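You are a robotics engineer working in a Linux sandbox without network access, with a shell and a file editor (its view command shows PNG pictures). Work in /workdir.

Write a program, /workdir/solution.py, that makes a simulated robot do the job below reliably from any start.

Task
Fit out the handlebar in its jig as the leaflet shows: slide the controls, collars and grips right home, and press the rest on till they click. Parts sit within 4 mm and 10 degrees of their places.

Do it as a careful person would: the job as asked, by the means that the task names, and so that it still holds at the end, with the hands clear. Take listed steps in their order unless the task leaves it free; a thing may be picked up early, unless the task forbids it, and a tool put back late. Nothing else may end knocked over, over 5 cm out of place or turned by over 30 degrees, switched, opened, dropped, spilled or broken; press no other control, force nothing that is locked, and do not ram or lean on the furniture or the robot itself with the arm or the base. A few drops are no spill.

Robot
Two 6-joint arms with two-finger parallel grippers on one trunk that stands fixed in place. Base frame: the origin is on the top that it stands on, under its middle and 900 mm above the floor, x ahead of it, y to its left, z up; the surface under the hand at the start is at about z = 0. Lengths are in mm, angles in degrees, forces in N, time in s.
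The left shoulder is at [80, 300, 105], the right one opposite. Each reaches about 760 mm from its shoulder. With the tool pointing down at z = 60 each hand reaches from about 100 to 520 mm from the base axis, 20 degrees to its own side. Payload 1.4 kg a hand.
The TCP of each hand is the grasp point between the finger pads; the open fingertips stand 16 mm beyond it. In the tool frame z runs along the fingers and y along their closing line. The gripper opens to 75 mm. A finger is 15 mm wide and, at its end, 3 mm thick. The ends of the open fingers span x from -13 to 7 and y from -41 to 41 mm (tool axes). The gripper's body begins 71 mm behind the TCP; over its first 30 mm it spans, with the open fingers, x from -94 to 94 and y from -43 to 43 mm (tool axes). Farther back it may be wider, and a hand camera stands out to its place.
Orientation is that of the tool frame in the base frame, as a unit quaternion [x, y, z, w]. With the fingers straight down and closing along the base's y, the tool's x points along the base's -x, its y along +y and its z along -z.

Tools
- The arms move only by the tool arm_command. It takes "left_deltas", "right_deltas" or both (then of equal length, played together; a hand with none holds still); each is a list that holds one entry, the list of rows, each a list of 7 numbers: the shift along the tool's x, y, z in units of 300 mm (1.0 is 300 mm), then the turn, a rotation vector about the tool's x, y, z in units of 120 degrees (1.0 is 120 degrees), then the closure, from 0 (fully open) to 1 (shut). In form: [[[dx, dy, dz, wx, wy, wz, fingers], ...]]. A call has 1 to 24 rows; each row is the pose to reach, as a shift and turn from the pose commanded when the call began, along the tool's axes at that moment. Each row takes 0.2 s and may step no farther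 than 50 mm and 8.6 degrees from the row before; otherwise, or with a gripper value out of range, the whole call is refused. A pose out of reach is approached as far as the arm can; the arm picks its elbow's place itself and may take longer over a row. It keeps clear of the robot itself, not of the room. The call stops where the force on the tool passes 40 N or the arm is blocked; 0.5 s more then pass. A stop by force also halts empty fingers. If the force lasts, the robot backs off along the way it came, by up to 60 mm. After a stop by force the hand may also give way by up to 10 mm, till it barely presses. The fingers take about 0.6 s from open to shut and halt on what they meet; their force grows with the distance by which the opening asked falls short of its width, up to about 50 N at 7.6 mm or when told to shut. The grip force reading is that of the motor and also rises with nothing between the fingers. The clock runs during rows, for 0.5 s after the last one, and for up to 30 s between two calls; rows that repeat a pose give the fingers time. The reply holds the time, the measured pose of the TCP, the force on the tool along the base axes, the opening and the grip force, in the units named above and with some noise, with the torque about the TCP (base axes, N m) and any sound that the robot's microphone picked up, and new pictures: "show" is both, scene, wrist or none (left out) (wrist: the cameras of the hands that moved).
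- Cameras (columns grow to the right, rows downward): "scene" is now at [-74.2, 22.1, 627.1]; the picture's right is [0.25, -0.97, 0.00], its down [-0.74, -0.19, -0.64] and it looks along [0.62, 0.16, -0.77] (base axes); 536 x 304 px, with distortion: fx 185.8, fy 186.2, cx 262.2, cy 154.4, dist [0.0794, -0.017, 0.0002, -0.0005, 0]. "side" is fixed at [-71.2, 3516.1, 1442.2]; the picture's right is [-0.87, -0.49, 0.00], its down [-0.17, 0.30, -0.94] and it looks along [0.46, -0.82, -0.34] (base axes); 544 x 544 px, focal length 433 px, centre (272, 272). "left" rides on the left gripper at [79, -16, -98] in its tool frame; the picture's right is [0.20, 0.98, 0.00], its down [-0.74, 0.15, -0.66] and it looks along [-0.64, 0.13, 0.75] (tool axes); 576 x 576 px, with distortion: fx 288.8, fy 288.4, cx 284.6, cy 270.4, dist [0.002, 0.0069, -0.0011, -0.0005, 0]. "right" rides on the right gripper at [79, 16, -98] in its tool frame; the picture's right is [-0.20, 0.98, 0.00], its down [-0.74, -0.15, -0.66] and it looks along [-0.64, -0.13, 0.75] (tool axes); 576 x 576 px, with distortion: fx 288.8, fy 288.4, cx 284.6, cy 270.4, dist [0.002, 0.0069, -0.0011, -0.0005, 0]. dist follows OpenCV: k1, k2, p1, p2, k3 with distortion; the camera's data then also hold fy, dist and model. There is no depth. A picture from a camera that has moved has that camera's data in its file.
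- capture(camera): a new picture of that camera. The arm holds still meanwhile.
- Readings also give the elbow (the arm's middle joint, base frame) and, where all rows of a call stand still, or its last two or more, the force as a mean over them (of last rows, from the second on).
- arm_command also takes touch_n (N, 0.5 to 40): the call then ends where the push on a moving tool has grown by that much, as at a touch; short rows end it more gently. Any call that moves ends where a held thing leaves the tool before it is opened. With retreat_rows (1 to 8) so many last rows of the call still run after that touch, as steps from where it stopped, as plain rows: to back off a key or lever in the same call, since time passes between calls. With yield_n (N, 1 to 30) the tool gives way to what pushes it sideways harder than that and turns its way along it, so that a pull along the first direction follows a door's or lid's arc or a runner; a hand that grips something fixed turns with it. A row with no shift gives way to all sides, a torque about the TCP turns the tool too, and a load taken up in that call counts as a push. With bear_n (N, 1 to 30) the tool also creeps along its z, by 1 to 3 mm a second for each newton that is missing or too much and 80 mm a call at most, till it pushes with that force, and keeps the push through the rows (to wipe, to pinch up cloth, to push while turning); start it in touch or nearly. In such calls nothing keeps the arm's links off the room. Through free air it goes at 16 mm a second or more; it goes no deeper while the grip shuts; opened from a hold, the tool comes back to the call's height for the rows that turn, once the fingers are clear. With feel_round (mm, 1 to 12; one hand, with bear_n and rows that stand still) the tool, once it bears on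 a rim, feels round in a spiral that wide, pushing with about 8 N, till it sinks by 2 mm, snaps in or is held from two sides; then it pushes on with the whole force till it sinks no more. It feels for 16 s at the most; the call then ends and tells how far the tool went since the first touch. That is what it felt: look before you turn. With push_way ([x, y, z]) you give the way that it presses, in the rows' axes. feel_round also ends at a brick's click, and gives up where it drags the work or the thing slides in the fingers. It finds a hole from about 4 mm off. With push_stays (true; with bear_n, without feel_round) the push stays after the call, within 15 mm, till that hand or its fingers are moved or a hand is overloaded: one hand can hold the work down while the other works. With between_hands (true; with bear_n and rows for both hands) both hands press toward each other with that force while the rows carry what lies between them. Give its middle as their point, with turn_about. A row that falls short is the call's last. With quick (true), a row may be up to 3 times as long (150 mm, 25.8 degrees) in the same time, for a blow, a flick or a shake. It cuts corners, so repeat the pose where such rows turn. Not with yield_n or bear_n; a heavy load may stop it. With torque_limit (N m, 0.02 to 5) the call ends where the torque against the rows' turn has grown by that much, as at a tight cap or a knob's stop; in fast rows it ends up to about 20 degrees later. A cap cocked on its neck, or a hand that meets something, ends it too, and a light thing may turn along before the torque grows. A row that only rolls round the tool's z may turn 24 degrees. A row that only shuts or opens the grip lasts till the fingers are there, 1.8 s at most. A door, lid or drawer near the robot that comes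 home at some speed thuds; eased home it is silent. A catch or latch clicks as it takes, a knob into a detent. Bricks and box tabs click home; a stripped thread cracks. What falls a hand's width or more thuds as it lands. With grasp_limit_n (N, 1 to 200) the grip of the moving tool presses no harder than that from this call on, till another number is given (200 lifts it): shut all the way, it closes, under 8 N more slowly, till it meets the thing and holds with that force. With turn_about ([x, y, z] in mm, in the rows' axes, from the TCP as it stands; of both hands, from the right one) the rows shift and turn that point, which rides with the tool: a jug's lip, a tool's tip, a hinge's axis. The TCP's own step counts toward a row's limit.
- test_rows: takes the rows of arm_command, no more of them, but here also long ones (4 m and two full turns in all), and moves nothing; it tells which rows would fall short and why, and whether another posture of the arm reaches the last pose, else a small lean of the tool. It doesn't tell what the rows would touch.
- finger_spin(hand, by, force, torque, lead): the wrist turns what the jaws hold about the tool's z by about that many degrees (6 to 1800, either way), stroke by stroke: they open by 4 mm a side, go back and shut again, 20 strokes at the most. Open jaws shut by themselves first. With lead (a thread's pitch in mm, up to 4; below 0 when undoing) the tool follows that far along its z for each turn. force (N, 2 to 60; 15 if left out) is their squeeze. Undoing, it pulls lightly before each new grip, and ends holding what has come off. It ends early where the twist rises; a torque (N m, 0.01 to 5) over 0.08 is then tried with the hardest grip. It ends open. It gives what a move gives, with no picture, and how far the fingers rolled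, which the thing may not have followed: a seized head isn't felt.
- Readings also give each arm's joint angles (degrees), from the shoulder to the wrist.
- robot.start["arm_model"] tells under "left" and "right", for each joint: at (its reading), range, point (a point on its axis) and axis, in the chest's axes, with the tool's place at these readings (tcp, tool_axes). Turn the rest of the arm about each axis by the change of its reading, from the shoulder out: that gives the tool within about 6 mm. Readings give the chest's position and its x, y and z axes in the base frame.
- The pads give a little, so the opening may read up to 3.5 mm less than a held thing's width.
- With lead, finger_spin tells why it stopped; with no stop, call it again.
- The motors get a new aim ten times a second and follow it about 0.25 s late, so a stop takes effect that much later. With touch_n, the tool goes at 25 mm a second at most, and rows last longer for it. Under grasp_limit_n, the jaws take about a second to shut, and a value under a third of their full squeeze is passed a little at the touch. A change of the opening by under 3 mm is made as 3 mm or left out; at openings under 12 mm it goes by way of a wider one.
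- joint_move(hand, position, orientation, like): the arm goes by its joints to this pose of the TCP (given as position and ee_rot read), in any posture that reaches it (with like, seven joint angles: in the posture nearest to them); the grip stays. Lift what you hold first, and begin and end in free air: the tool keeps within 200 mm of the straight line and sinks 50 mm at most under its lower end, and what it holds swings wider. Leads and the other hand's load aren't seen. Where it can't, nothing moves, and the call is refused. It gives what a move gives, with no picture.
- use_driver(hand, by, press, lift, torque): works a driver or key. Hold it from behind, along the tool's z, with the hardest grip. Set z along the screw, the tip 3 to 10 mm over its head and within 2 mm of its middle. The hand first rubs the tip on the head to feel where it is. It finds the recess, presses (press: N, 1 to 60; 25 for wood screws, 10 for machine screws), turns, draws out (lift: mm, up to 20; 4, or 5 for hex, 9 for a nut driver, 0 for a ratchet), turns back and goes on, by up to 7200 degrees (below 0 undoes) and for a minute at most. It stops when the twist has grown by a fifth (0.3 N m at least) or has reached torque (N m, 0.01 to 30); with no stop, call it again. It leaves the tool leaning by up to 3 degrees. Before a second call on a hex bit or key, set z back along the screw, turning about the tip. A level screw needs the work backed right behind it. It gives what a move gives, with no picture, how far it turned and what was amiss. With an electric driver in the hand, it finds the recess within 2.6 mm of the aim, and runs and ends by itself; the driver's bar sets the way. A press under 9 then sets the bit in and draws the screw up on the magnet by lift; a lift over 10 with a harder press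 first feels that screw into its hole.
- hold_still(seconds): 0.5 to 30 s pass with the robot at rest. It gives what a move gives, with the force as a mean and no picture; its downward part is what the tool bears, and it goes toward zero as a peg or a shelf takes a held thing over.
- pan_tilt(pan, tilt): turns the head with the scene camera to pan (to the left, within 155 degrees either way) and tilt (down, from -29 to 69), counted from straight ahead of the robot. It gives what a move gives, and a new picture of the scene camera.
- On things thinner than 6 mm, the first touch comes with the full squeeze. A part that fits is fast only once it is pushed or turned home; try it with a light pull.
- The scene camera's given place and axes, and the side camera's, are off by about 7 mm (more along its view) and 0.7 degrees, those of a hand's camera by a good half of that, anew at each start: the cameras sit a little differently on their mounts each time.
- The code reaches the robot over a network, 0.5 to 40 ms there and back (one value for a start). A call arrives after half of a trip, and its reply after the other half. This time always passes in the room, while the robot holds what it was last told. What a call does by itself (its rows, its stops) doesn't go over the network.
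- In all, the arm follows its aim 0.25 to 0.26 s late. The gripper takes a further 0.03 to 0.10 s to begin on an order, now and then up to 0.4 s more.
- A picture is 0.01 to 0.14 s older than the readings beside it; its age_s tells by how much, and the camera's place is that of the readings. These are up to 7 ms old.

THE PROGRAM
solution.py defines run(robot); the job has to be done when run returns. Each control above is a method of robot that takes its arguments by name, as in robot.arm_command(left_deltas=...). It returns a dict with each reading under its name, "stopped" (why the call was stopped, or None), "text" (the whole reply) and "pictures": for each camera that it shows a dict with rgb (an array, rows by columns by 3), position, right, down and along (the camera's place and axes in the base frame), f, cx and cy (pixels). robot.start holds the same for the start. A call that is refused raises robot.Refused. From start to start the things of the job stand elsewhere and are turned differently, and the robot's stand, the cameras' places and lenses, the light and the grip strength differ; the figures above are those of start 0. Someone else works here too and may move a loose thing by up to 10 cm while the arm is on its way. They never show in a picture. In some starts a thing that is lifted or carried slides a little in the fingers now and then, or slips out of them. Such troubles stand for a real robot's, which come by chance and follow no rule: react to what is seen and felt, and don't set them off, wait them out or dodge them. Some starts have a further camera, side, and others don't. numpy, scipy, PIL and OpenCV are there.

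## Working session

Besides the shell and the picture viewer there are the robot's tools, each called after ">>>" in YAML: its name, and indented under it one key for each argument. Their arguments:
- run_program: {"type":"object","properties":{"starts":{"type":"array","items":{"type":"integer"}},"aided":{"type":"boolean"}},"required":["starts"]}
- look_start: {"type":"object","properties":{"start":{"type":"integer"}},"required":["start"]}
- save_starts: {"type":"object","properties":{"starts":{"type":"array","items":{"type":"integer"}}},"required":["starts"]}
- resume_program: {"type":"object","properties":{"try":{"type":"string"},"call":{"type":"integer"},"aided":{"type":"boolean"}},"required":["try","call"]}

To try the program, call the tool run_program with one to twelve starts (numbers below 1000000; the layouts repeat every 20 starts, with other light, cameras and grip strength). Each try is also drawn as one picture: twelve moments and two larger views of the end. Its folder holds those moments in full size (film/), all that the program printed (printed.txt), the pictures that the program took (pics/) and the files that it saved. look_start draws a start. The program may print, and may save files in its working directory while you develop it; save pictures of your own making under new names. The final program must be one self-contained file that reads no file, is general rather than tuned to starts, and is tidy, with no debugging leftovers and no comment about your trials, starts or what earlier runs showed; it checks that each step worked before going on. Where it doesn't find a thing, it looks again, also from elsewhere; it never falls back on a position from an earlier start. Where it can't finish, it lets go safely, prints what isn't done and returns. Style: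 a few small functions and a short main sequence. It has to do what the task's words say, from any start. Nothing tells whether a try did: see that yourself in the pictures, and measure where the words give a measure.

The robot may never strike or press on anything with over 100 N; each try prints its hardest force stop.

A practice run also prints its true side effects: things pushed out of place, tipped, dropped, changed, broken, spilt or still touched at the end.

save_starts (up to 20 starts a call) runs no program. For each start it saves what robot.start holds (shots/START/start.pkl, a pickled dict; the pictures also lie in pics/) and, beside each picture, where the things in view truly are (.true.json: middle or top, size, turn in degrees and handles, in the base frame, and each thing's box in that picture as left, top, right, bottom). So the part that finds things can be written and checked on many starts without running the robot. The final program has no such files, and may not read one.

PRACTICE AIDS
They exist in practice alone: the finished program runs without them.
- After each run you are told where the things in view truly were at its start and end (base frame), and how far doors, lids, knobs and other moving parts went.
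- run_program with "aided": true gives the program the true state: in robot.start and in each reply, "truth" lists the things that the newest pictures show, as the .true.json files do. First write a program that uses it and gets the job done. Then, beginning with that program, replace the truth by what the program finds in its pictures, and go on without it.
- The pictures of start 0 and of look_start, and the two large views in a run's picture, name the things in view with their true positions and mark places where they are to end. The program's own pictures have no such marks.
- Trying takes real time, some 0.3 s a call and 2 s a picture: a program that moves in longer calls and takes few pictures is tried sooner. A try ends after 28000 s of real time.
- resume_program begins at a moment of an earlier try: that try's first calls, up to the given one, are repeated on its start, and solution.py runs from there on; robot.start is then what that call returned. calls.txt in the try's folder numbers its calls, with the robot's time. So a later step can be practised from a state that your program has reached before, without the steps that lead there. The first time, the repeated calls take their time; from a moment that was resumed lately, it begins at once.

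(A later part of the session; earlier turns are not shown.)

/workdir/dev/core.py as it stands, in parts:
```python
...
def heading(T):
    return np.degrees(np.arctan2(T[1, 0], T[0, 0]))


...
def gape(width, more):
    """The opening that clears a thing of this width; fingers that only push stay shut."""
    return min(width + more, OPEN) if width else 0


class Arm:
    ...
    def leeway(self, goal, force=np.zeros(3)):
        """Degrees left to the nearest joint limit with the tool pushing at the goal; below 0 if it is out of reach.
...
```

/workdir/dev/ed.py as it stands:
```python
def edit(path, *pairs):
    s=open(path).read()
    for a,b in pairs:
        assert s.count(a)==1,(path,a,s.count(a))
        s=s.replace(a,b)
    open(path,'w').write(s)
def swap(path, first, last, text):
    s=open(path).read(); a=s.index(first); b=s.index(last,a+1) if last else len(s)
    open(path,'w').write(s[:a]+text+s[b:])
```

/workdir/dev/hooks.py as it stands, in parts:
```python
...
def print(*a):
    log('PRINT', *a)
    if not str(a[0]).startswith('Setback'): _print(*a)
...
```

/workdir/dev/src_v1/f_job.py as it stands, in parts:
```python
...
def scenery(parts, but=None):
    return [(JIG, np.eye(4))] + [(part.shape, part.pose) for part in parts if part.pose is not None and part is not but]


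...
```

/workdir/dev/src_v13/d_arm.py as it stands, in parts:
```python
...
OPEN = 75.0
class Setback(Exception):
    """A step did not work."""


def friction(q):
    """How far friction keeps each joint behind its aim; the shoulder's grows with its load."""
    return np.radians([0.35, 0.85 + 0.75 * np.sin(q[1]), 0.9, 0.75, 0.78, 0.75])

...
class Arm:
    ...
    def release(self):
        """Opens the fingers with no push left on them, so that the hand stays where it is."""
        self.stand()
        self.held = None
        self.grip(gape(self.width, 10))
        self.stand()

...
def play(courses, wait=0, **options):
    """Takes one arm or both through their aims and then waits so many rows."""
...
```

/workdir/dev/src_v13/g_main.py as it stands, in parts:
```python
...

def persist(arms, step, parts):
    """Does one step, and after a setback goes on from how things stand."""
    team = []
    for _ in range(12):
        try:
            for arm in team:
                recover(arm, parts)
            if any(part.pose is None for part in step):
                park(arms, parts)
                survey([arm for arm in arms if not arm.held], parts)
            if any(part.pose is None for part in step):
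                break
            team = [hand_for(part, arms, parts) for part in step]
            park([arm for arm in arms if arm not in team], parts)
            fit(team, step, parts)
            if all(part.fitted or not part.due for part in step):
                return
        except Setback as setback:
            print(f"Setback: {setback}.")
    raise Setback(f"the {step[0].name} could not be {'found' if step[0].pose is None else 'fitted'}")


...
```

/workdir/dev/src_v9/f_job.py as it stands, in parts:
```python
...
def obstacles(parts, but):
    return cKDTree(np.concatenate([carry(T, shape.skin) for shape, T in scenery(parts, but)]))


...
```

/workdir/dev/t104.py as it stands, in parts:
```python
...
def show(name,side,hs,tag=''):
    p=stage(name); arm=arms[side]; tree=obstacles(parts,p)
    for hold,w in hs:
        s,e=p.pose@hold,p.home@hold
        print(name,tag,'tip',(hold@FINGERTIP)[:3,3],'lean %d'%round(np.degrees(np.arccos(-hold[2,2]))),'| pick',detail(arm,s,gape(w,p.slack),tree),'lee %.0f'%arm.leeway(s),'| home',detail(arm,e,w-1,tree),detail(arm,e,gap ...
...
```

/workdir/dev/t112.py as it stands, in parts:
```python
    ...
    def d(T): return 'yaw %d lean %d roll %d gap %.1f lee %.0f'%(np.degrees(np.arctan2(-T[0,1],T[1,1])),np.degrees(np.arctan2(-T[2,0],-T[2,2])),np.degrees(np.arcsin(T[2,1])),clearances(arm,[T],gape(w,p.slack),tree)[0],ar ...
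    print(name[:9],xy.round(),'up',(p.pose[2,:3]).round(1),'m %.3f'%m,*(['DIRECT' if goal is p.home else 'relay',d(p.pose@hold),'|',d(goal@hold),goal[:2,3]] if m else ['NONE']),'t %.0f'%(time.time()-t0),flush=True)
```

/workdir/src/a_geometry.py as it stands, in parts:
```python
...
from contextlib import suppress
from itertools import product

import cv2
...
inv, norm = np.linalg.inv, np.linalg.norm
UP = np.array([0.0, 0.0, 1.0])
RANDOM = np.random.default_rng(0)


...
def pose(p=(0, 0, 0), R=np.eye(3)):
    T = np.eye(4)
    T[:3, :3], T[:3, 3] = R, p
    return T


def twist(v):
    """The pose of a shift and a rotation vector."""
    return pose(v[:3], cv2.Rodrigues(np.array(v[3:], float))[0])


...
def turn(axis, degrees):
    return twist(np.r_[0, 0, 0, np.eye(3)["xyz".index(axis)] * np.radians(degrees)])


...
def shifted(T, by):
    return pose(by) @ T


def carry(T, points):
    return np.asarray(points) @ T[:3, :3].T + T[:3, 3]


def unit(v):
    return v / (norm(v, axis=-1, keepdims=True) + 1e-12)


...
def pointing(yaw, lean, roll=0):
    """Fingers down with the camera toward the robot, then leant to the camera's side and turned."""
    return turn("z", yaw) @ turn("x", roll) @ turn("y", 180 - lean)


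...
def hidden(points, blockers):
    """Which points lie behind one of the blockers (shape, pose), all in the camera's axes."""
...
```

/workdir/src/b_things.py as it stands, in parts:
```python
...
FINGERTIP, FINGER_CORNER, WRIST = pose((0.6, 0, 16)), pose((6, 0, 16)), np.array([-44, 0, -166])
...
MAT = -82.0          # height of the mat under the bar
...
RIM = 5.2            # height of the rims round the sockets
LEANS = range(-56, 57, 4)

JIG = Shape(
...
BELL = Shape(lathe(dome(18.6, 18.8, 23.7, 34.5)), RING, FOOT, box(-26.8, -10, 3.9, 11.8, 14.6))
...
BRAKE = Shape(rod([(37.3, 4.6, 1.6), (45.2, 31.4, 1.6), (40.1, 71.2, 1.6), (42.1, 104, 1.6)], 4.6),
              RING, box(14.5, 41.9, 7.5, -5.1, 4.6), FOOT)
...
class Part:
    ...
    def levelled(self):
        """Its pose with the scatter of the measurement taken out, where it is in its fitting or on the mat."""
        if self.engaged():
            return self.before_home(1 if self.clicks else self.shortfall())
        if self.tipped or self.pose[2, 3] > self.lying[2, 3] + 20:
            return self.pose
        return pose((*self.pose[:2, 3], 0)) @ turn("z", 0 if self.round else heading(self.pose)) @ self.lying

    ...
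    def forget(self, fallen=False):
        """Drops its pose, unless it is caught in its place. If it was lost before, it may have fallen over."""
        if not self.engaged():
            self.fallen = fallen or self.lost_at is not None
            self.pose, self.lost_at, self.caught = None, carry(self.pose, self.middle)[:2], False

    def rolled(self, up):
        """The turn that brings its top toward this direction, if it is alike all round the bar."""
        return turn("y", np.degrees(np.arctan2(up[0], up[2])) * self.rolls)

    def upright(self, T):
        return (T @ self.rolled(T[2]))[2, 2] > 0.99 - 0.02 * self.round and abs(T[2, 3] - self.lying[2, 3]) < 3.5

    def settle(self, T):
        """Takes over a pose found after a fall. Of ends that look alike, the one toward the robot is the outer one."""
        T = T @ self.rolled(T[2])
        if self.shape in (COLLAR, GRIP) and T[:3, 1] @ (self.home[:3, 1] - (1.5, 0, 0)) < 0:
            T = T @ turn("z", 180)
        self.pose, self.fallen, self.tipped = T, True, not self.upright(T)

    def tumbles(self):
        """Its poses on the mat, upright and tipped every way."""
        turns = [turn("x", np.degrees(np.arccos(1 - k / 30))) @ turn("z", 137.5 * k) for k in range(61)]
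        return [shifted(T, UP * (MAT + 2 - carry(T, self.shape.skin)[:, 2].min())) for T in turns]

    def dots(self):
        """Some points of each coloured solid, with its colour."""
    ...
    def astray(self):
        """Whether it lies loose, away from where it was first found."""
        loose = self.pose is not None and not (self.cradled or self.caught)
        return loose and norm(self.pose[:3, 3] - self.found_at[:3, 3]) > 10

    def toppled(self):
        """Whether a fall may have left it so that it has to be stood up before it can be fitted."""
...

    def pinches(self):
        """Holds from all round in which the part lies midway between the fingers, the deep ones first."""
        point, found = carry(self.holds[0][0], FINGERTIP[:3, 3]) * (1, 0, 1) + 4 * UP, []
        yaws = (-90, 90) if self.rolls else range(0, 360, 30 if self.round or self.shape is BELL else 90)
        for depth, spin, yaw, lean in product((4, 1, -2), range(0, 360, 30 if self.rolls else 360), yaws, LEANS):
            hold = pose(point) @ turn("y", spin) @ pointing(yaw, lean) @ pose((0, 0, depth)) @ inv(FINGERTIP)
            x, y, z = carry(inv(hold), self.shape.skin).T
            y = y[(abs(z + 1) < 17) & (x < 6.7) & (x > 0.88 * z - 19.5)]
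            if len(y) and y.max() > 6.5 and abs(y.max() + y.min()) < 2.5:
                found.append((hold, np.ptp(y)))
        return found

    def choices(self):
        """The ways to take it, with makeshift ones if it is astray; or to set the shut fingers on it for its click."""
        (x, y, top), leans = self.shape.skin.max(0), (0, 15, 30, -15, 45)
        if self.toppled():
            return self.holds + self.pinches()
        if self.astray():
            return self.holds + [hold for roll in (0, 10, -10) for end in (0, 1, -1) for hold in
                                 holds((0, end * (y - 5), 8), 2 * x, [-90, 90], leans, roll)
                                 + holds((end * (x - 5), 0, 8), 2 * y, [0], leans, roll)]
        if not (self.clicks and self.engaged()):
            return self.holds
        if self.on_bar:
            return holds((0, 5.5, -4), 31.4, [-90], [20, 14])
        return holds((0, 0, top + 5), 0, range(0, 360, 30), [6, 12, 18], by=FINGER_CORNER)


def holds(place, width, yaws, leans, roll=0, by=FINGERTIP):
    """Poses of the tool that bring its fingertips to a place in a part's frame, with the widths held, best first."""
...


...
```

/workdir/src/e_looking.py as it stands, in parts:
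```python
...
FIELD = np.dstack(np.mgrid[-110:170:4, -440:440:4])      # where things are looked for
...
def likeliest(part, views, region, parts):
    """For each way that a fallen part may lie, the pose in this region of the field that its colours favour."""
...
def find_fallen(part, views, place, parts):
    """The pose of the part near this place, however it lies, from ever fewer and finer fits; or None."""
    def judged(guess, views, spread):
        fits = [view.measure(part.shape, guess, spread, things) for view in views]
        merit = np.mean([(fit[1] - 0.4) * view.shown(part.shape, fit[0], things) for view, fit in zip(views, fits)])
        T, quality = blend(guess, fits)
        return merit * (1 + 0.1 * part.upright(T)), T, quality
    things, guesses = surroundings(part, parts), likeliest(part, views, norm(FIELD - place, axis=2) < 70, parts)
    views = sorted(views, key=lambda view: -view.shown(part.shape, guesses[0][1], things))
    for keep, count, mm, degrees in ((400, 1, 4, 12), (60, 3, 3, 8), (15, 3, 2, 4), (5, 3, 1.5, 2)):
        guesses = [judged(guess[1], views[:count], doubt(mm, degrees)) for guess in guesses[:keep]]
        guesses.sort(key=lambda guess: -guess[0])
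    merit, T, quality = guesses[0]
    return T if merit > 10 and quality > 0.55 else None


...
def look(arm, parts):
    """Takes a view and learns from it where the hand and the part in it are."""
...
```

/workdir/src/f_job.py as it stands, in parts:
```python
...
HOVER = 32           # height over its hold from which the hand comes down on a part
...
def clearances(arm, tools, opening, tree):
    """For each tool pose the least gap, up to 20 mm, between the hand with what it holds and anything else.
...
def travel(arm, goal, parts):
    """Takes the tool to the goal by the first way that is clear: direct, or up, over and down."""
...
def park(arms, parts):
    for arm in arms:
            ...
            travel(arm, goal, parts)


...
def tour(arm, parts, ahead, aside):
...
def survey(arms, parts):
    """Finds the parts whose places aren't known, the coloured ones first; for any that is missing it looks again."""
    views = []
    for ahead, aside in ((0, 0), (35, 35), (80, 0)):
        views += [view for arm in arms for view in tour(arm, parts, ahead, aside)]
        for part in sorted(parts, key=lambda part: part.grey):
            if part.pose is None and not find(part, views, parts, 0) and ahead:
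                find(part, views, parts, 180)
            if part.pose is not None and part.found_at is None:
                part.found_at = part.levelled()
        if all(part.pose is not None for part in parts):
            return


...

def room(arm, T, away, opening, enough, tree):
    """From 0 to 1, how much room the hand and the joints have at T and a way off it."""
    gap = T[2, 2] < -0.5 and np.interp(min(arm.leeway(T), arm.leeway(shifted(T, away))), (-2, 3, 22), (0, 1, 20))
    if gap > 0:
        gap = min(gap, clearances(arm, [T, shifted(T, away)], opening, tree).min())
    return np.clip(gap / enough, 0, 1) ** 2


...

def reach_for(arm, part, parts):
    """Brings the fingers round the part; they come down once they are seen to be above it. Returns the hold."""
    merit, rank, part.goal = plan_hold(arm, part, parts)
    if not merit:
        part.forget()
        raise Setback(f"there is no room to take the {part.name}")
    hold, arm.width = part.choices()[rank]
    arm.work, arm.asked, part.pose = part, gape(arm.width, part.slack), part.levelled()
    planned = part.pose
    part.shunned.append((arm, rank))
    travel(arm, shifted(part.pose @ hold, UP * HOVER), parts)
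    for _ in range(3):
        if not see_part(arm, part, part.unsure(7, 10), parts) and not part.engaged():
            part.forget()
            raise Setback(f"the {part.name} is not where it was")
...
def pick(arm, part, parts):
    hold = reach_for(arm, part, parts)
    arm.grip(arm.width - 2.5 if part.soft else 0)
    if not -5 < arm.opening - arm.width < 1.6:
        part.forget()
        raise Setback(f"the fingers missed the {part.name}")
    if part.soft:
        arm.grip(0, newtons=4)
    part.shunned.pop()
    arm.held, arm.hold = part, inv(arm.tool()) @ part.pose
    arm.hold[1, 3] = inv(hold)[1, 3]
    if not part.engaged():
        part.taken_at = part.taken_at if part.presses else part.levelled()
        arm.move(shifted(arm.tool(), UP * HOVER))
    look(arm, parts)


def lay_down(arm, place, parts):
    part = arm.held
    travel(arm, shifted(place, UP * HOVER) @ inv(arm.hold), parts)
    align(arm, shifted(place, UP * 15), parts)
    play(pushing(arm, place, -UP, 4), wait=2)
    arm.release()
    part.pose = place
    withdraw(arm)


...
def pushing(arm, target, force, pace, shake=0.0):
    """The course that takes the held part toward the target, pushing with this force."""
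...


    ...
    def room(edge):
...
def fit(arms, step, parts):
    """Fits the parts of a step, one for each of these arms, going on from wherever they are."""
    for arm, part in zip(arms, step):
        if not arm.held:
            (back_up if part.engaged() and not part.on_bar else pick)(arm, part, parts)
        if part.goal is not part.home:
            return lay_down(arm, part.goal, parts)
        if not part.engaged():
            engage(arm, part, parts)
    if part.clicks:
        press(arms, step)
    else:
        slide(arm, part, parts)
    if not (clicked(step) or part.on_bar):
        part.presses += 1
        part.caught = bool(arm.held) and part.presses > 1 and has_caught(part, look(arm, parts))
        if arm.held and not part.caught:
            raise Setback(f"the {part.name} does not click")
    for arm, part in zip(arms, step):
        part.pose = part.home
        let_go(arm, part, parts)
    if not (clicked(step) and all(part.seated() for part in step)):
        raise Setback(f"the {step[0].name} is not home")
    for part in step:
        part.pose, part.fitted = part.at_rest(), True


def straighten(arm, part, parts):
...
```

```bash
cd /workdir; export OMP_NUM_THREADS=1 OPENBLAS_NUM_THREADS=1; cat > /tmp/e4.py <<'EOF'
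exec(open('/workdir/dev/ed.py').read())
edit('/workdir/src/b_things.py',('LEANS = range(-56, 57, 4)\n',''))
swap('/workdir/src/b_things.py','    def pinches(self):','    def choices(self):','''    def pinches(self):
        """Holds from above, as it lies, that have the part midway between the fingers; the deep ones first."""
        point, found = carry(self.holds[0][0], FINGERTIP[:3, 3]) * (1, 0, 1) + 4 * UP, []
        yaws = (-90, 90) if self.rolls else range(0, 360, 30 if self.round or self.shape is BELL else 90)
        spins, leans = range(0, 180, 20 if self.rolls else 180), range(-180, 180, 5)
        for depth, spin, yaw, lean in product((4, 1, -2), spins, yaws, leans):
            hold = pose(point) @ turn("y", spin) @ pointing(yaw, lean) @ pose((0, 0, depth)) @ inv(FINGERTIP)
            if (self.pose @ hold)[2, 2] < -0.55 and abs(self.pose @ hold)[2, 1] < 0.35:
                x, y, z = carry(inv(hold), self.shape.skin).T
                y = y[(abs(z + 1) < 17) & (x < 6.7) & (x > 0.88 * z - 19.5)]
                if len(y) and y.max() > 6.5 and abs(y.max() + y.min()) < 2.5:
                    found.append((hold, np.ptp(y)))
        return found

    def stood(self, goal, hold):
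        """Its pose as it is set upright in this hold. A low part is let go a little early, and rocks upright."""
        spin = self.rolled(-hold[:3, 2])
        tilt = np.cross((inv(spin) @ hold)[:3, 2], -UP)
        tilt = unit(tilt) * np.clip(norm(tilt) - 0.55, 0, 0.16 * (self.shape is not BELL))
        return goal @ twist(np.r_[0, 0, 0, tilt]) @ inv(spin)

''')
swap('/workdir/src/f_job.py','def room(','def reach_for(','''def room(arm, T, away, opening, tree, least, enough):
    """From 0 to 1, how much room the hand and the joints have at T and a way off it."""
    gap = clearances(arm, [T, shifted(T, away)], opening, tree).min() if T[2, 2] < -0.5 else 0
    if gap > least:
        gap = min(gap, np.interp(min(arm.leeway(T), arm.leeway(shifted(T, away))), (-2, 3, 22), (0, 1, 20)))
    return np.clip((gap - least) / (enough - least), 0, 1) ** 2


def open_mat(arm, part, lying, tree):
    """Free poses between the bar and the leaflet for a part that lies like this."""
    lying = shifted(lying, -carry(lying, part.middle) * (1, 1, 0))
    places = product((70, 100), (100, 140, 180), range(0, 360, 45))
    poses = [pose((x, y * arm.outward, 0)) @ turn("z", yaw) @ lying for x, y, yaw in places]
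    return [T for T in poses if tree.query(carry(T, part.shape.skin))[0].min() > 8]


def plan_hold(arm, part, parts):
    """Merit, number and goal of the hold that leaves the most room at both ends, and a view of the part.

    The goal is its home. But a part that was moved into a corner first goes back to where it was found. One that
    has toppled is stood up, the brake lever in its cradle; if the hand has no room for that, it is turned round first.
    """
    def in_view(T, at):
        eye = inv(T @ arm.mount)
        blockers = [(shape, eye @ there) for shape, there in scenery(parts, part)]
        return 1.1 - hidden(carry(eye @ at, part.shape.skin[::5]), blockers).mean()

    def taking(rank, at):
        (hold, width), gaps = choices[rank], (1.2, 5) if part.toppled() and rank >= len(part.holds) else (0, 7)
        merit = room(arm, at @ hold, UP * HOVER, gape(width, part.slack), tree, *gaps)
        merit *= np.exp(-rank / len(choices) / 2 - 2 * part.shunned.count((arm, rank)))
        return merit and merit * in_view(shifted(at @ hold, UP * HOVER), at) * in_view(at @ hold, at)

    def fitting(rank):
        end, opening = part.home @ choices[rank][0], gape(choices[rank][1], 8)
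        merit = room(arm, end, -part.way * (part.entry + 15), opening, tree, 0, 5) * in_view(end, part.home) ** 3
        return merit * np.exp(min(arm.leeway(end, part.way * 28 * part.clicks) - 5, 0) / 3), part.home

    def setting(rank, goals):
        (hold, width), best = choices[rank], (0, None)
        for worth, goal in goals:
            if worth > best[0]:
                merit = room(arm, goal @ hold, UP * HOVER, gape(width, part.slack), tree, 1.2 * part.toppled(), 4)
                best = max(best, (worth * merit, goal), key=FIRST)
        return best

    def plan(at, onward, count):
        plans = [(0, 0, part.home)]
        for rank in range(count):
            if merit := taking(rank, at):
                worth, goal = onward(rank)
                plans.append((merit * worth, rank, goal))
        return max(plans, key=FIRST)
    tree, choices, lying = obstacles(parts, part), part.choices(), part.levelled()
    plans = [plan(lying, fitting, part.due * len(choices if part.caught else part.holds))]
    if part.toppled():
        worth, best = max((fitting(rank)[0], rank) for rank in range(len(part.holds)))
        stands = [part.taken_at] if part.shape is BRAKE else open_mat(arm, part, part.lying, tree)
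        stands = [(worth * taking(best, T) / 5, T) for T in stands]
        standing = cache(lambda rank: setting(rank, [(w, part.stood(T, choices[rank][0])) for w, T in stands]))
        plans.append(plan(lying, standing, len(choices)))
        if part.tipped and max(plans, key=FIRST)[0] < worth / 300:
            turned = [(plan(T, standing, len(choices))[0] / 5, T) for T in open_mat(arm, part, lying, tree)]
            plans.append(plan(lying, lambda rank: setting(rank, turned), len(choices)))
    elif part.astray() or not part.due:
        goals = [(1 / (5 + abs(yaw) / 3), part.found_at @ turn("z", yaw)) for yaw in (0, 45, -45, 90, -90)]
        plans.append(plan(lying, lambda rank: setting(rank, goals), len(choices)))
    return max(plans, key=FIRST)


''')
edit('/workdir/src/a_geometry.py',('from itertools import product\n','from functools import cache\nfrom itertools import product\nfrom operator import itemgetter\n'),
('RANDOM = np.random.default_rng(0)\n','RANDOM, FIRST = np.random.default_rng(0), itemgetter(0)\n'))
edit('/workdir/dev/t112.py',("['DIRECT' if goal is p.home else 'relay',","['DIRECT' if goal is p.home else 'TURN' if norm(goal[2,:3]-p.pose[2,:3])<1e-3 else 'stand',"),("'m %.3f'%m","'m %.4f'%m"))
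EOF
python /tmp/e4.py; ./mk.sh full; python --version
(timeout 500 python dev/t112.py 8 bell "right collar" > /tmp/m1.txt 2>&1 &); timeout 500 python dev/t112.py 4 "light switch" throttle lamp "left signal" > /tmp/m2.txt 2>&1; cat /tmp/m1.txt /tmp/m2.txt
```

```text
Python 3.13.15
bell [ 90. 168.] up [-0.  -1.   0.2] m 0.0190 TURN yaw 28 lean 13 roll 0 gap 4.7 lee 26 | yaw 73 lean 13 roll 0 gap 4.8 lee 27 [ 69.  132.7] t 21
bell [ 90. 154.] up [ 0.3 -0.9  0.2] m 0.0000 NONE t 38
bell [ 74. 177.] up [ 0.1 -1.   0.2] m 0.0000 NONE t 19
bell [135. 139.] up [ 0.3 -0.9  0.2] m 0.0000 NONE t 38
bell [107. 171.] up [0.9 0.  0.5] m 0.0192 TURN yaw -65 lean 12 roll 0 gap 5.3 lee 24 | yaw 69 lean 12 roll 0 gap 11.8 lee 25 [67.5 93.2] t 33
bell [101. 155.] up [0.9 0.  0.5] m 0.0854 stand yaw -85 lean -7 roll 0 gap 6.8 lee 23 | yaw 0 lean 54 roll 0 gap 9.4 lee 22 [ 98.9 140. ] t 7
bell [ 72. 174.] up [0.2 1.  0.2] m 0.0000 TURN yaw -19 lean -2 roll 11 gap 4.0 lee 23 | yaw 115 lean -2 roll 11 gap 1.2 lee 8 [ 72.  172.8] t 37
bell [125. 140.] up [0.  1.  0.2] m 0.0427 stand yaw 6 lean 46 roll 0 gap 3.8 lee 29 | yaw 90 lean -30 roll 0 gap 9.5 lee 28 [ 71.1 140. ] t 3
right col [ -27. -287.] up [-0.  1.  0.] m 0.0179 stand yaw 173 lean -35 roll 0 gap 2.9 lee 11 | yaw 90 lean 45 roll 0 gap 11.8 lee 27 [ 100. -100.] t 14
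right col [ -24. -285.] up [ 0. -0.  1.] m 0.0779 stand yaw 17 lean 30 roll -19 gap 4.8 lee 28 | yaw 135 lean 29 roll 0 gap 10.7 lee 20 [  70. -100.] t 7
light swi [  48. -161.] up [ 0. -1.  0.] m 0.0000 NONE t 35
light swi [ 96. -35.] up [-0. -1. -0.] m 0.0000 NONE t 37
light swi [  95. -116.] up [-0.2 -0.  -1. ] m 0.0000 NONE t 72
light swi [ 80. -68.] up [-0. -1. -0.] m 0.0000 NONE t 37
throttle [  77. -273.] up [-0. -1.  0.] m 0.0054 stand yaw -26 lean 49 roll 0 gap 2.1 lee 30 | yaw -90 lean -34 roll 0 gap 3.6 lee 7 [ 103.7 -140. ] t 4
throttle [  75. -257.] up [ 0. -1.  0.] m 0.0102 TURN yaw -19 lean 24 roll 0 gap 4.6 lee 29 | yaw 70 lean 24 roll 0 gap 5.9 lee 23 [  95. -103.] t 43
throttle [  57. -251.] up [ 0.5 -0.   0.8] m 0.1491 stand yaw 108 lean 36 roll 0 gap 6.7 lee 17 | yaw 0 lean 5 roll 0 gap 6.0 lee 18 [ 103.7 -100. ] t 6
throttle [  43. -257.] up [ 0.5 -0.   0.8] m 0.1264 stand yaw 96 lean 36 roll 0 gap 5.2 lee 29 | yaw 0 lean 5 roll 0 gap 7.0 lee 17 [ 103.7 -100. ] t 5
lamp [69. 42.] up [ 1. -0.  0.] m 0.0000 NONE t 93
lamp [135. 180.] up [-0.   0.9  0.4] m 0.0000 TURN yaw -118 lean 0 roll 0 gap 5.4 lee 15 | yaw 16 lean 0 roll 0 gap 11.4 lee 26 [ 67.6 179.9] t 92
```

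```bash
cd /workdir; export OMP_NUM_THREADS=1 OPENBLAS_NUM_THREADS=1; cat > dev/t115.py <<'EOF'
import sys; src=open('/workdir/dev/t112.py').read()
a=src.index("    cand=["); src=src[:a]+'''    arm=[a for a in arms.values() if a.outward*(p.home[1,3] if p.on_bar else xy[1])>0][0]; tree=obstacles(parts,p); ch=p.choices()[len(p.holds):]
    def ang(T): return int(np.degrees(np.arctan2(-T[0,1],T[1,1]))),int(np.degrees(np.arctan2(-T[2,0],-T[2,2]))),int(np.degrees(np.arcsin(T[2,1])))
    st=[(room(arm,p.pose@h,UP*32,gape(w,p.slack),tree,1.2,5),ang(p.pose@h)) for h,w in ch]
    print(name,xy.round(),'up',p.pose[2,:3].round(1),'head',round(heading(p.pose)),len(ch),'start ok',sum(m>0 for m,_ in st),[(round(m,2),a) for m,a in sorted(st)[::-1][:4]],'spots',sorted({tuple(carry(T,p.middle)[:2].round().astype(int).tolist()) for T in open_mat(arm,p,p.pose,tree)}),flush=True)
'''
exec(src)
EOF
python dev/t115.py 8 bell; python dev/t115.py 4 "light switch"
```

```text
bell [ 90. 168.] up [-0.  -1.   0.2] head -61 93 start ok 3 [(np.float64(1.0), (28, 13, 0)), (np.float64(0.85), (28, 13, 0)), (np.float64(0.03), (28, 13, 0)), (np.float64(0.0), (28, 33, 0))] spots [(70, 100), (70, 140), (70, 180)]
bell [ 90. 154.] up [ 0.3 -0.9  0.2] head -57 219 start ok 10 [(np.float64(1.0), (33, 12, -15)), (np.float64(1.0), (33, 12, -15)), (np.float64(1.0), (33, 7, -15)), (np.float64(1.0), (33, 7, -15))] spots [(70, 100), (70, 140), (70, 180)]
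bell [ 74. 177.] up [ 0.1 -1.   0.2] head 173 87 start ok 37 [(np.float64(1.0), (82, 17, 6)), (np.float64(1.0), (82, 17, 6)), (np.float64(1.0), (82, 12, 6)), (np.float64(1.0), (82, 12, 6))] spots [(70, 100), (70, 140), (70, 180)]
bell [135. 139.] up [ 0.3 -0.9  0.2] head 61 219 start ok 0 [(np.float64(0.0), (157, 51, 10)), (np.float64(0.0), (157, 51, 10)), (np.float64(0.0), (157, 51, 10)), (np.float64(0.0), (157, 46, 10))] spots [(70, 100), (70, 140), (70, 180)]
bell [107. 171.] up [0.9 0.  0.5] head 114 132 start ok 23 [(np.float64(1.0), (-65, 12, 0)), (np.float64(0.83), (-65, 12, 0)), (np.float64(0.82), (-65, 17, 0)), (np.float64(0.68), (-65, 17, 0))] spots [(70, 100), (70, 140), (70, 180)]
bell [101. 155.] up [0.9 0.  0.5] head 94 132 start ok 62 [(np.float64(1.0), (94, 12, 0)), (np.float64(1.0), (94, 12, 0)), (np.float64(1.0), (94, 12, 0)), (np.float64(1.0), (94, 7, 0))] spots [(70, 100), (70, 140), (70, 180)]
bell [ 72. 174.] up [0.2 1.  0.2] head 71 219 start ok 24 [(np.float64(1.0), (-19, 27, 11)), (np.float64(1.0), (-19, 27, 11)), (np.float64(1.0), (-19, 27, 11)), (np.float64(1.0), (-19, 22, 11))] spots [(70, 100), (70, 140), (70, 180)]
bell [125. 140.] up [0.  1.  0.2] head -83 93 start ok 13 [(np.float64(1.0), (6, 36, 0)), (np.float64(1.0), (6, 11, 0)), (np.float64(0.76), (6, 16, 0)), (np.float64(0.71), (6, 41, 0))] spots [(70, 100), (70, 140), (70, 180)]
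light switch [  48. -161.] up [ 0. -1.  0.] head -166 138 start ok 0 [(np.float64(0.0), (103, 54, 0)), (np.float64(0.0), (103, 54, 0)), (np.float64(0.0), (103, 54, 0)), (np.float64(0.0), (103, 49, 0))] spots [(70, -140), (70, -100), (100, -140), (100, -100)]
light switch [ 96. -35.] up [-0. -1. -0.] head -68 138 start ok 0 [(np.float64(0.0), (21, 54, 0)), (np.float64(0.0), (21, 54, 0)), (np.float64(0.0), (21, 54, 0)), (np.float64(0.0), (21, 49, 0))] spots [(70, -140), (70, -100), (100, -140), (100, -100)]
light switch [  95. -116.] up [-0.2 -0.  -1. ] head -154 270 start ok 53 [(np.float64(1.0), (116, 39, -10)), (np.float64(1.0), (116, 39, -10)), (np.float64(1.0), (116, 39, -10)), (np.float64(1.0), (116, 34, -10))] spots [(70, -180), (70, -140), (70, -100), (100, -180), (100, -140), (100, -100)]
light switch [ 80. -68.] up [-0. -1. -0.] head 171 138 start ok 5 [(np.float64(0.06), (81, 45, 0)), (np.float64(0.05), (81, 45, 0)), (np.float64(0.01), (81, 40, 0)), (np.float64(0.0), (81, 40, 0))] spots [(70, -140), (70, -100), (100, -140), (100, -100)]
```

```bash
cd /workdir; export OMP_NUM_THREADS=1 OPENBLAS_NUM_THREADS=1; grep -h END runs/037_start10*/log.txt; cat > /tmp/e5.py <<'EOF'
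exec(open('/workdir/dev/ed.py').read())
edit('/workdir/src/b_things.py',
('''        return [shifted(T, UP * (MAT + 2 - carry(T, self.shape.skin)[:, 2].min())) for T in turns]
''','''        turns = [T @ pose(-self.middle) for T in turns]
        return [shifted(T, UP * (MAT + 2 - carry(T, self.shape.skin)[:, 2].min())) for T in turns]
'''),
('0.16 * (self.shape is not BELL)','0.13 * (self.shape is not BELL)'),
('''        self.pose, self.fallen, self.tipped = T, True, not self.upright(T)
''','''        self.pose, self.fallen, self.tipped = T, True, not self.upright(T)
        self.remember()

    def remember(self):
        """Notes where it was first found."""
        if self.pose is not None and self.found_at is None:
            self.found_at = self.taken_at = self.levelled()
'''))
edit('/workdir/src/d_arm.py',
('''    """A step did not work."""
''','''    """A step did not work."""


class Impasse(Setback):
    """A step did not work, and trying again won't help."""
'''))
edit('/workdir/src/f_job.py',
('''            if part.pose is not None and part.found_at is None:
                part.found_at = part.levelled()
        if all(part.pose is not None for part in parts):
            return
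''','''            part.remember()
        if all(part.pose is not None for part in parts):
            return


def circle(arm, place, parts):
    """Close views of a place on the mat, from as many sides as the hand can get to."""
    views, tree = [], obstacles(parts, None)
    for yaw in range(-100, 101, 50):
        for height, aside, lean in product((85, 115, 145), (20, 60, -20), (15, 30, 0)):
            T = pose((*place, MAT + height)) @ turn("z", yaw) @ pose((-aside, 0, 0)) @ pointing(0, lean)
            if clearances(arm, [T], OPEN, tree)[0] > 12 and arm.leeway(T) > 4:
                with suppress(Setback):
                    travel(arm, T, parts)
                    views.append(look(arm, parts))
                break
    park([arm], parts)
    return views


def search(arms, part, parts):
    """Looks from close by for a part that may have fallen: where it was lost, then wherever its colours show."""
    place, untried, tours = part.lost_at, np.ones(FIELD.shape[:2]), []
    for _ in range(5):
        if place is None:
            tours = tours or [view for arm in arms for view in tour(arm, parts, 0, 0)]
            place = carry(likeliest(part, tours, untried, parts)[0][1], part.middle)[:2]
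        views = circle(max(arms, key=lambda arm: arm.outward * place[1]), place, parts)
        if not (views and find_fallen(part, views, place, parts)):
            place, untried = None, untried * (norm(FIELD - place, axis=2) > 45)
        elif norm(carry(part.pose, part.middle)[:2] - place) > 45:
            place = carry(part.pose, part.middle)[:2]
        else:
            return
'''),
('''    places = product((70, 100), (100, 140, 180), range(0, 360, 45))
''','''    places = product((70, 85, 100), (105, 140, 175), range(0, 360, 45))
'''),
('[0].min() > 8]','[0].min() > 5]'),
('''        part.forget()
        raise Setback(f"there is no room to take the {part.name}")
''','''        trouble = Impasse if part.fallen else Setback
        part.forget()
        raise trouble(f"there is no room to take the {part.name}")
'''),
('part.taken_at if part.presses else part.levelled()','part.taken_at if part.presses or part.fallen else part.levelled()'),
('''    play(pushing(arm, place, -UP, 4), wait=2)
    arm.release()
    part.pose = place
''','''    play(pushing(arm, place, -2.5 * UP, 4, shake=1.2), wait=2)
    arm.release()
    part.pose = place
    if part.fallen:
        part.settle(place)
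'''))
edit('/workdir/src/e_looking.py',
('''    """The pose of the part near this place, however it lies, from ever fewer and finer fits; or None."""''',
 '''    """Looks for the part near this place, however it lies, by ever fewer and finer fits. Returns whether it is there."""'''),
('''    return T if merit > 10 and quality > 0.55 else None
''','''    if merit > 10 and quality > 0.55:
        part.settle(T)
    return part.pose is not None and merit > 10 and quality > 0.55
'''.replace('part.pose is not None and ','')))
edit('/workdir/src/g_main.py',
('''def persist(arms, step, parts):''','''def look_for(arms, part, parts):
    """Finds a part again with the hands that are free."""
    park(arms, parts)
    free = [arm for arm in arms if not arm.held]
    if not part.fallen:
        survey(free, parts)
    if part.pose is None:
        search(free, part, parts)
    if part.pose is None:
        raise Impasse(f"the {part.name} could not be found")


def persist(arms, step, parts):'''),
('''            if any(part.pose is None for part in step):
                park(arms, parts)
                survey([arm for arm in arms if not arm.held], parts)
            if any(part.pose is None for part in step):
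                break
''','''            for part in step:
                if part.pose is None:
                    look_for(arms, part, parts)
'''),
('''        except Setback as setback:
            print(f"Setback: {setback}.")
    raise Setback(f"the {step[0].name} could not be {'found' if step[0].pose is None else 'fitted'}")
''','''        except Impasse:
            raise
        except Setback as setback:
            print(f"Setback: {setback}.")
    raise Impasse(f"the {step[0].name} could not be fitted")
'''))
EOF
python /tmp/e5.py; ./mk.sh full; timeout 550 python dev/sim.py full 0 2>&1 | tail -25
```

```text
[704] END cpu 147.922487157 time None
[625] END cpu 139.240912402 time None
[615] END cpu 126.800672831 time None
[623] END cpu 132.93111590100003 time None
[645] END cpu 134.085649863 time None
[593] END cpu 131.962292502 time None
t41 n24 PLAN light switch right t None lean 20 yaw [90, 90] 39.8 merit 0.03 
t91 n51 PLAN bell left t None lean 15 yaw [-90, -90] 37.2 merit 0.55 
t136 n78 PLAN throttle right t None lean 38 yaw [90, 90] 51.4 merit 0.66 
t210 n122 PLAN brake lever left t None lean 36 yaw [-90, -90] 58.8 merit 0.00 
t256 n148 PLAN right collar right t None lean 20 yaw [90, 90] 31.4 merit 0.44 
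t297 n173 PLAN left collar left t None lean 30 yaw [-90, -90] 31.4 merit 0.06 
t338 n198 PLAN right grip right t None lean 20 yaw [90, 90] 32.6 merit 0.56 
t380 n222 PLAN left grip left t None lean 20 yaw [-90, -90] 32.6 merit 0.56 
t418 n245 PLAN right end cap right t None lean 18 yaw [90, 90] 31.4 merit 1.50 
t444 n259 PLAN left end cap left t None lean 13 yaw [-90, -90] 31.4 merit 1.18 
t508 n296 PLAN display left t None lean 25 yaw [-90, -90] 49.6 merit 1.12 
t560 n323 PLAN cover right t None lean 20 yaw [0, 0] 53.8 merit 0.70 
t610 n349 PLAN key right t None lean 25 yaw [15, 15] 13.6 merit 0.57 
t669 n378 PLAN lamp left t None lean 20 yaw [-90, -90] 32 merit 0.50 
t721 n405 PLAN right signal right t None lean 10 yaw [75, 75] 19.2 merit 1.34 
t778 n433 PLAN left signal left t None lean 30 yaw [-75, -75] 19.2 merit 0.96 
All parts are fitted.
Traceback (most recent call last):
  File "/workdir/dev/sim.py", line 34, in <module>
    t0=time.time(); experiment(R); print('sim s',ROWS[0]*0.2,'calls',N[0],'cpu',time.time()-t0)
                    ~~~~~~~~~~^^^
  File "<string>", line 3, in experiment
AttributeError: type object 'R' has no attribute 'capture'
```

```bash
cd /workdir && ls src dev | head -150 && wc -l src/* && cat mk.sh
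```

```text
dev:
ba.py
ba1.pkl
ba2.pkl
ba3.pkl
br.py
cam1.pkl
cam2.pkl
cams3.pkl
core.py
crop.py
dr.py
dry.py
e1.py
e2.py
e3.py
e4.py
e5.py
e6.py
e7.py
ed.py
ex1.py
ex2.py
ex3.py
ex4.py
fing.pkl
fing.py
full.py
hooks.py
idx.py
jl.py
jq.py
lg.sh
lib0.py
m0.png
m1.png
mo.py
model0.py
model1.py
montage.py
mv.py
mv0.py
o.png
o2.png
rp.py
rs.py
s0_left.png
s0_right.png
s0_scene.png
s10_left.png
s10_right.png
s10_scene.png
s11_left.png
s11_right.png
s11_scene.png
s12_left.png
s12_right.png
s12_scene.png
s13_left.png
s13_right.png
s13_scene.png
s14_left.png
s14_right.png
s14_scene.png
s15_left.png
s15_right.png
s15_scene.png
s16_left.png
s16_right.png
s16_scene.png
s17_left.png
s17_right.png
s17_scene.png
s18_left.png
s18_right.png
s18_scene.png
s19_left.png
s19_right.png
s19_scene.png
s1_left.png
s1_right.png
s1_scene.png
s2_left.png
s2_right.png
s2_scene.png
s3_left.png
s3_right.png
s3_scene.png
s4_left.png
s4_right.png
s4_scene.png
s5_left.png
s5_right.png
s5_scene.png
s6_left.png
s6_right.png
s6_scene.png
s7_left.png
s7_right.png
s7_scene.png
s8_left.png
s8_right.png
s8_scene.png
s9_left.png
s9_right.png
s9_scene.png
scene.py
sim.py
smoke.py
solution_v11_clean.py
solution_v13_clean.py
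src_v1
src_v10
src_v11
src_v12
src_v13
src_v2
src_v3
src_v4
src_v5
src_v6
src_v7
src_v8
src_v9
sv
sv.py
t1.py
t10.py
t100.py
t101.py
t102.py
t103.py
t104.py
t11.py
t110.py
t111.py
t112.py
t113.py
t114.py
t115.py
t12.py
t13.py
t14.py
t15.py
t16.py
t17.py
t18.py
t19.py
t2.py
t20.py
  181 src/a_geometry.py
  269 src/b_things.py
  111 src/c_picture.py
  256 src/d_arm.py
  185 src/e_looking.py
  453 src/f_job.py
  112 src/g_main.py
 1567 total
#!/bin/bash
cd /workdir; cat src/[a-g]_*.py > dev/core.py
if [ -n "$1" ]; then cat dev/core.py dev/hooks.py dev/$1.py > solution.py; else cat src/*.py > solution.py; fi
python -m py_compile solution.py
```

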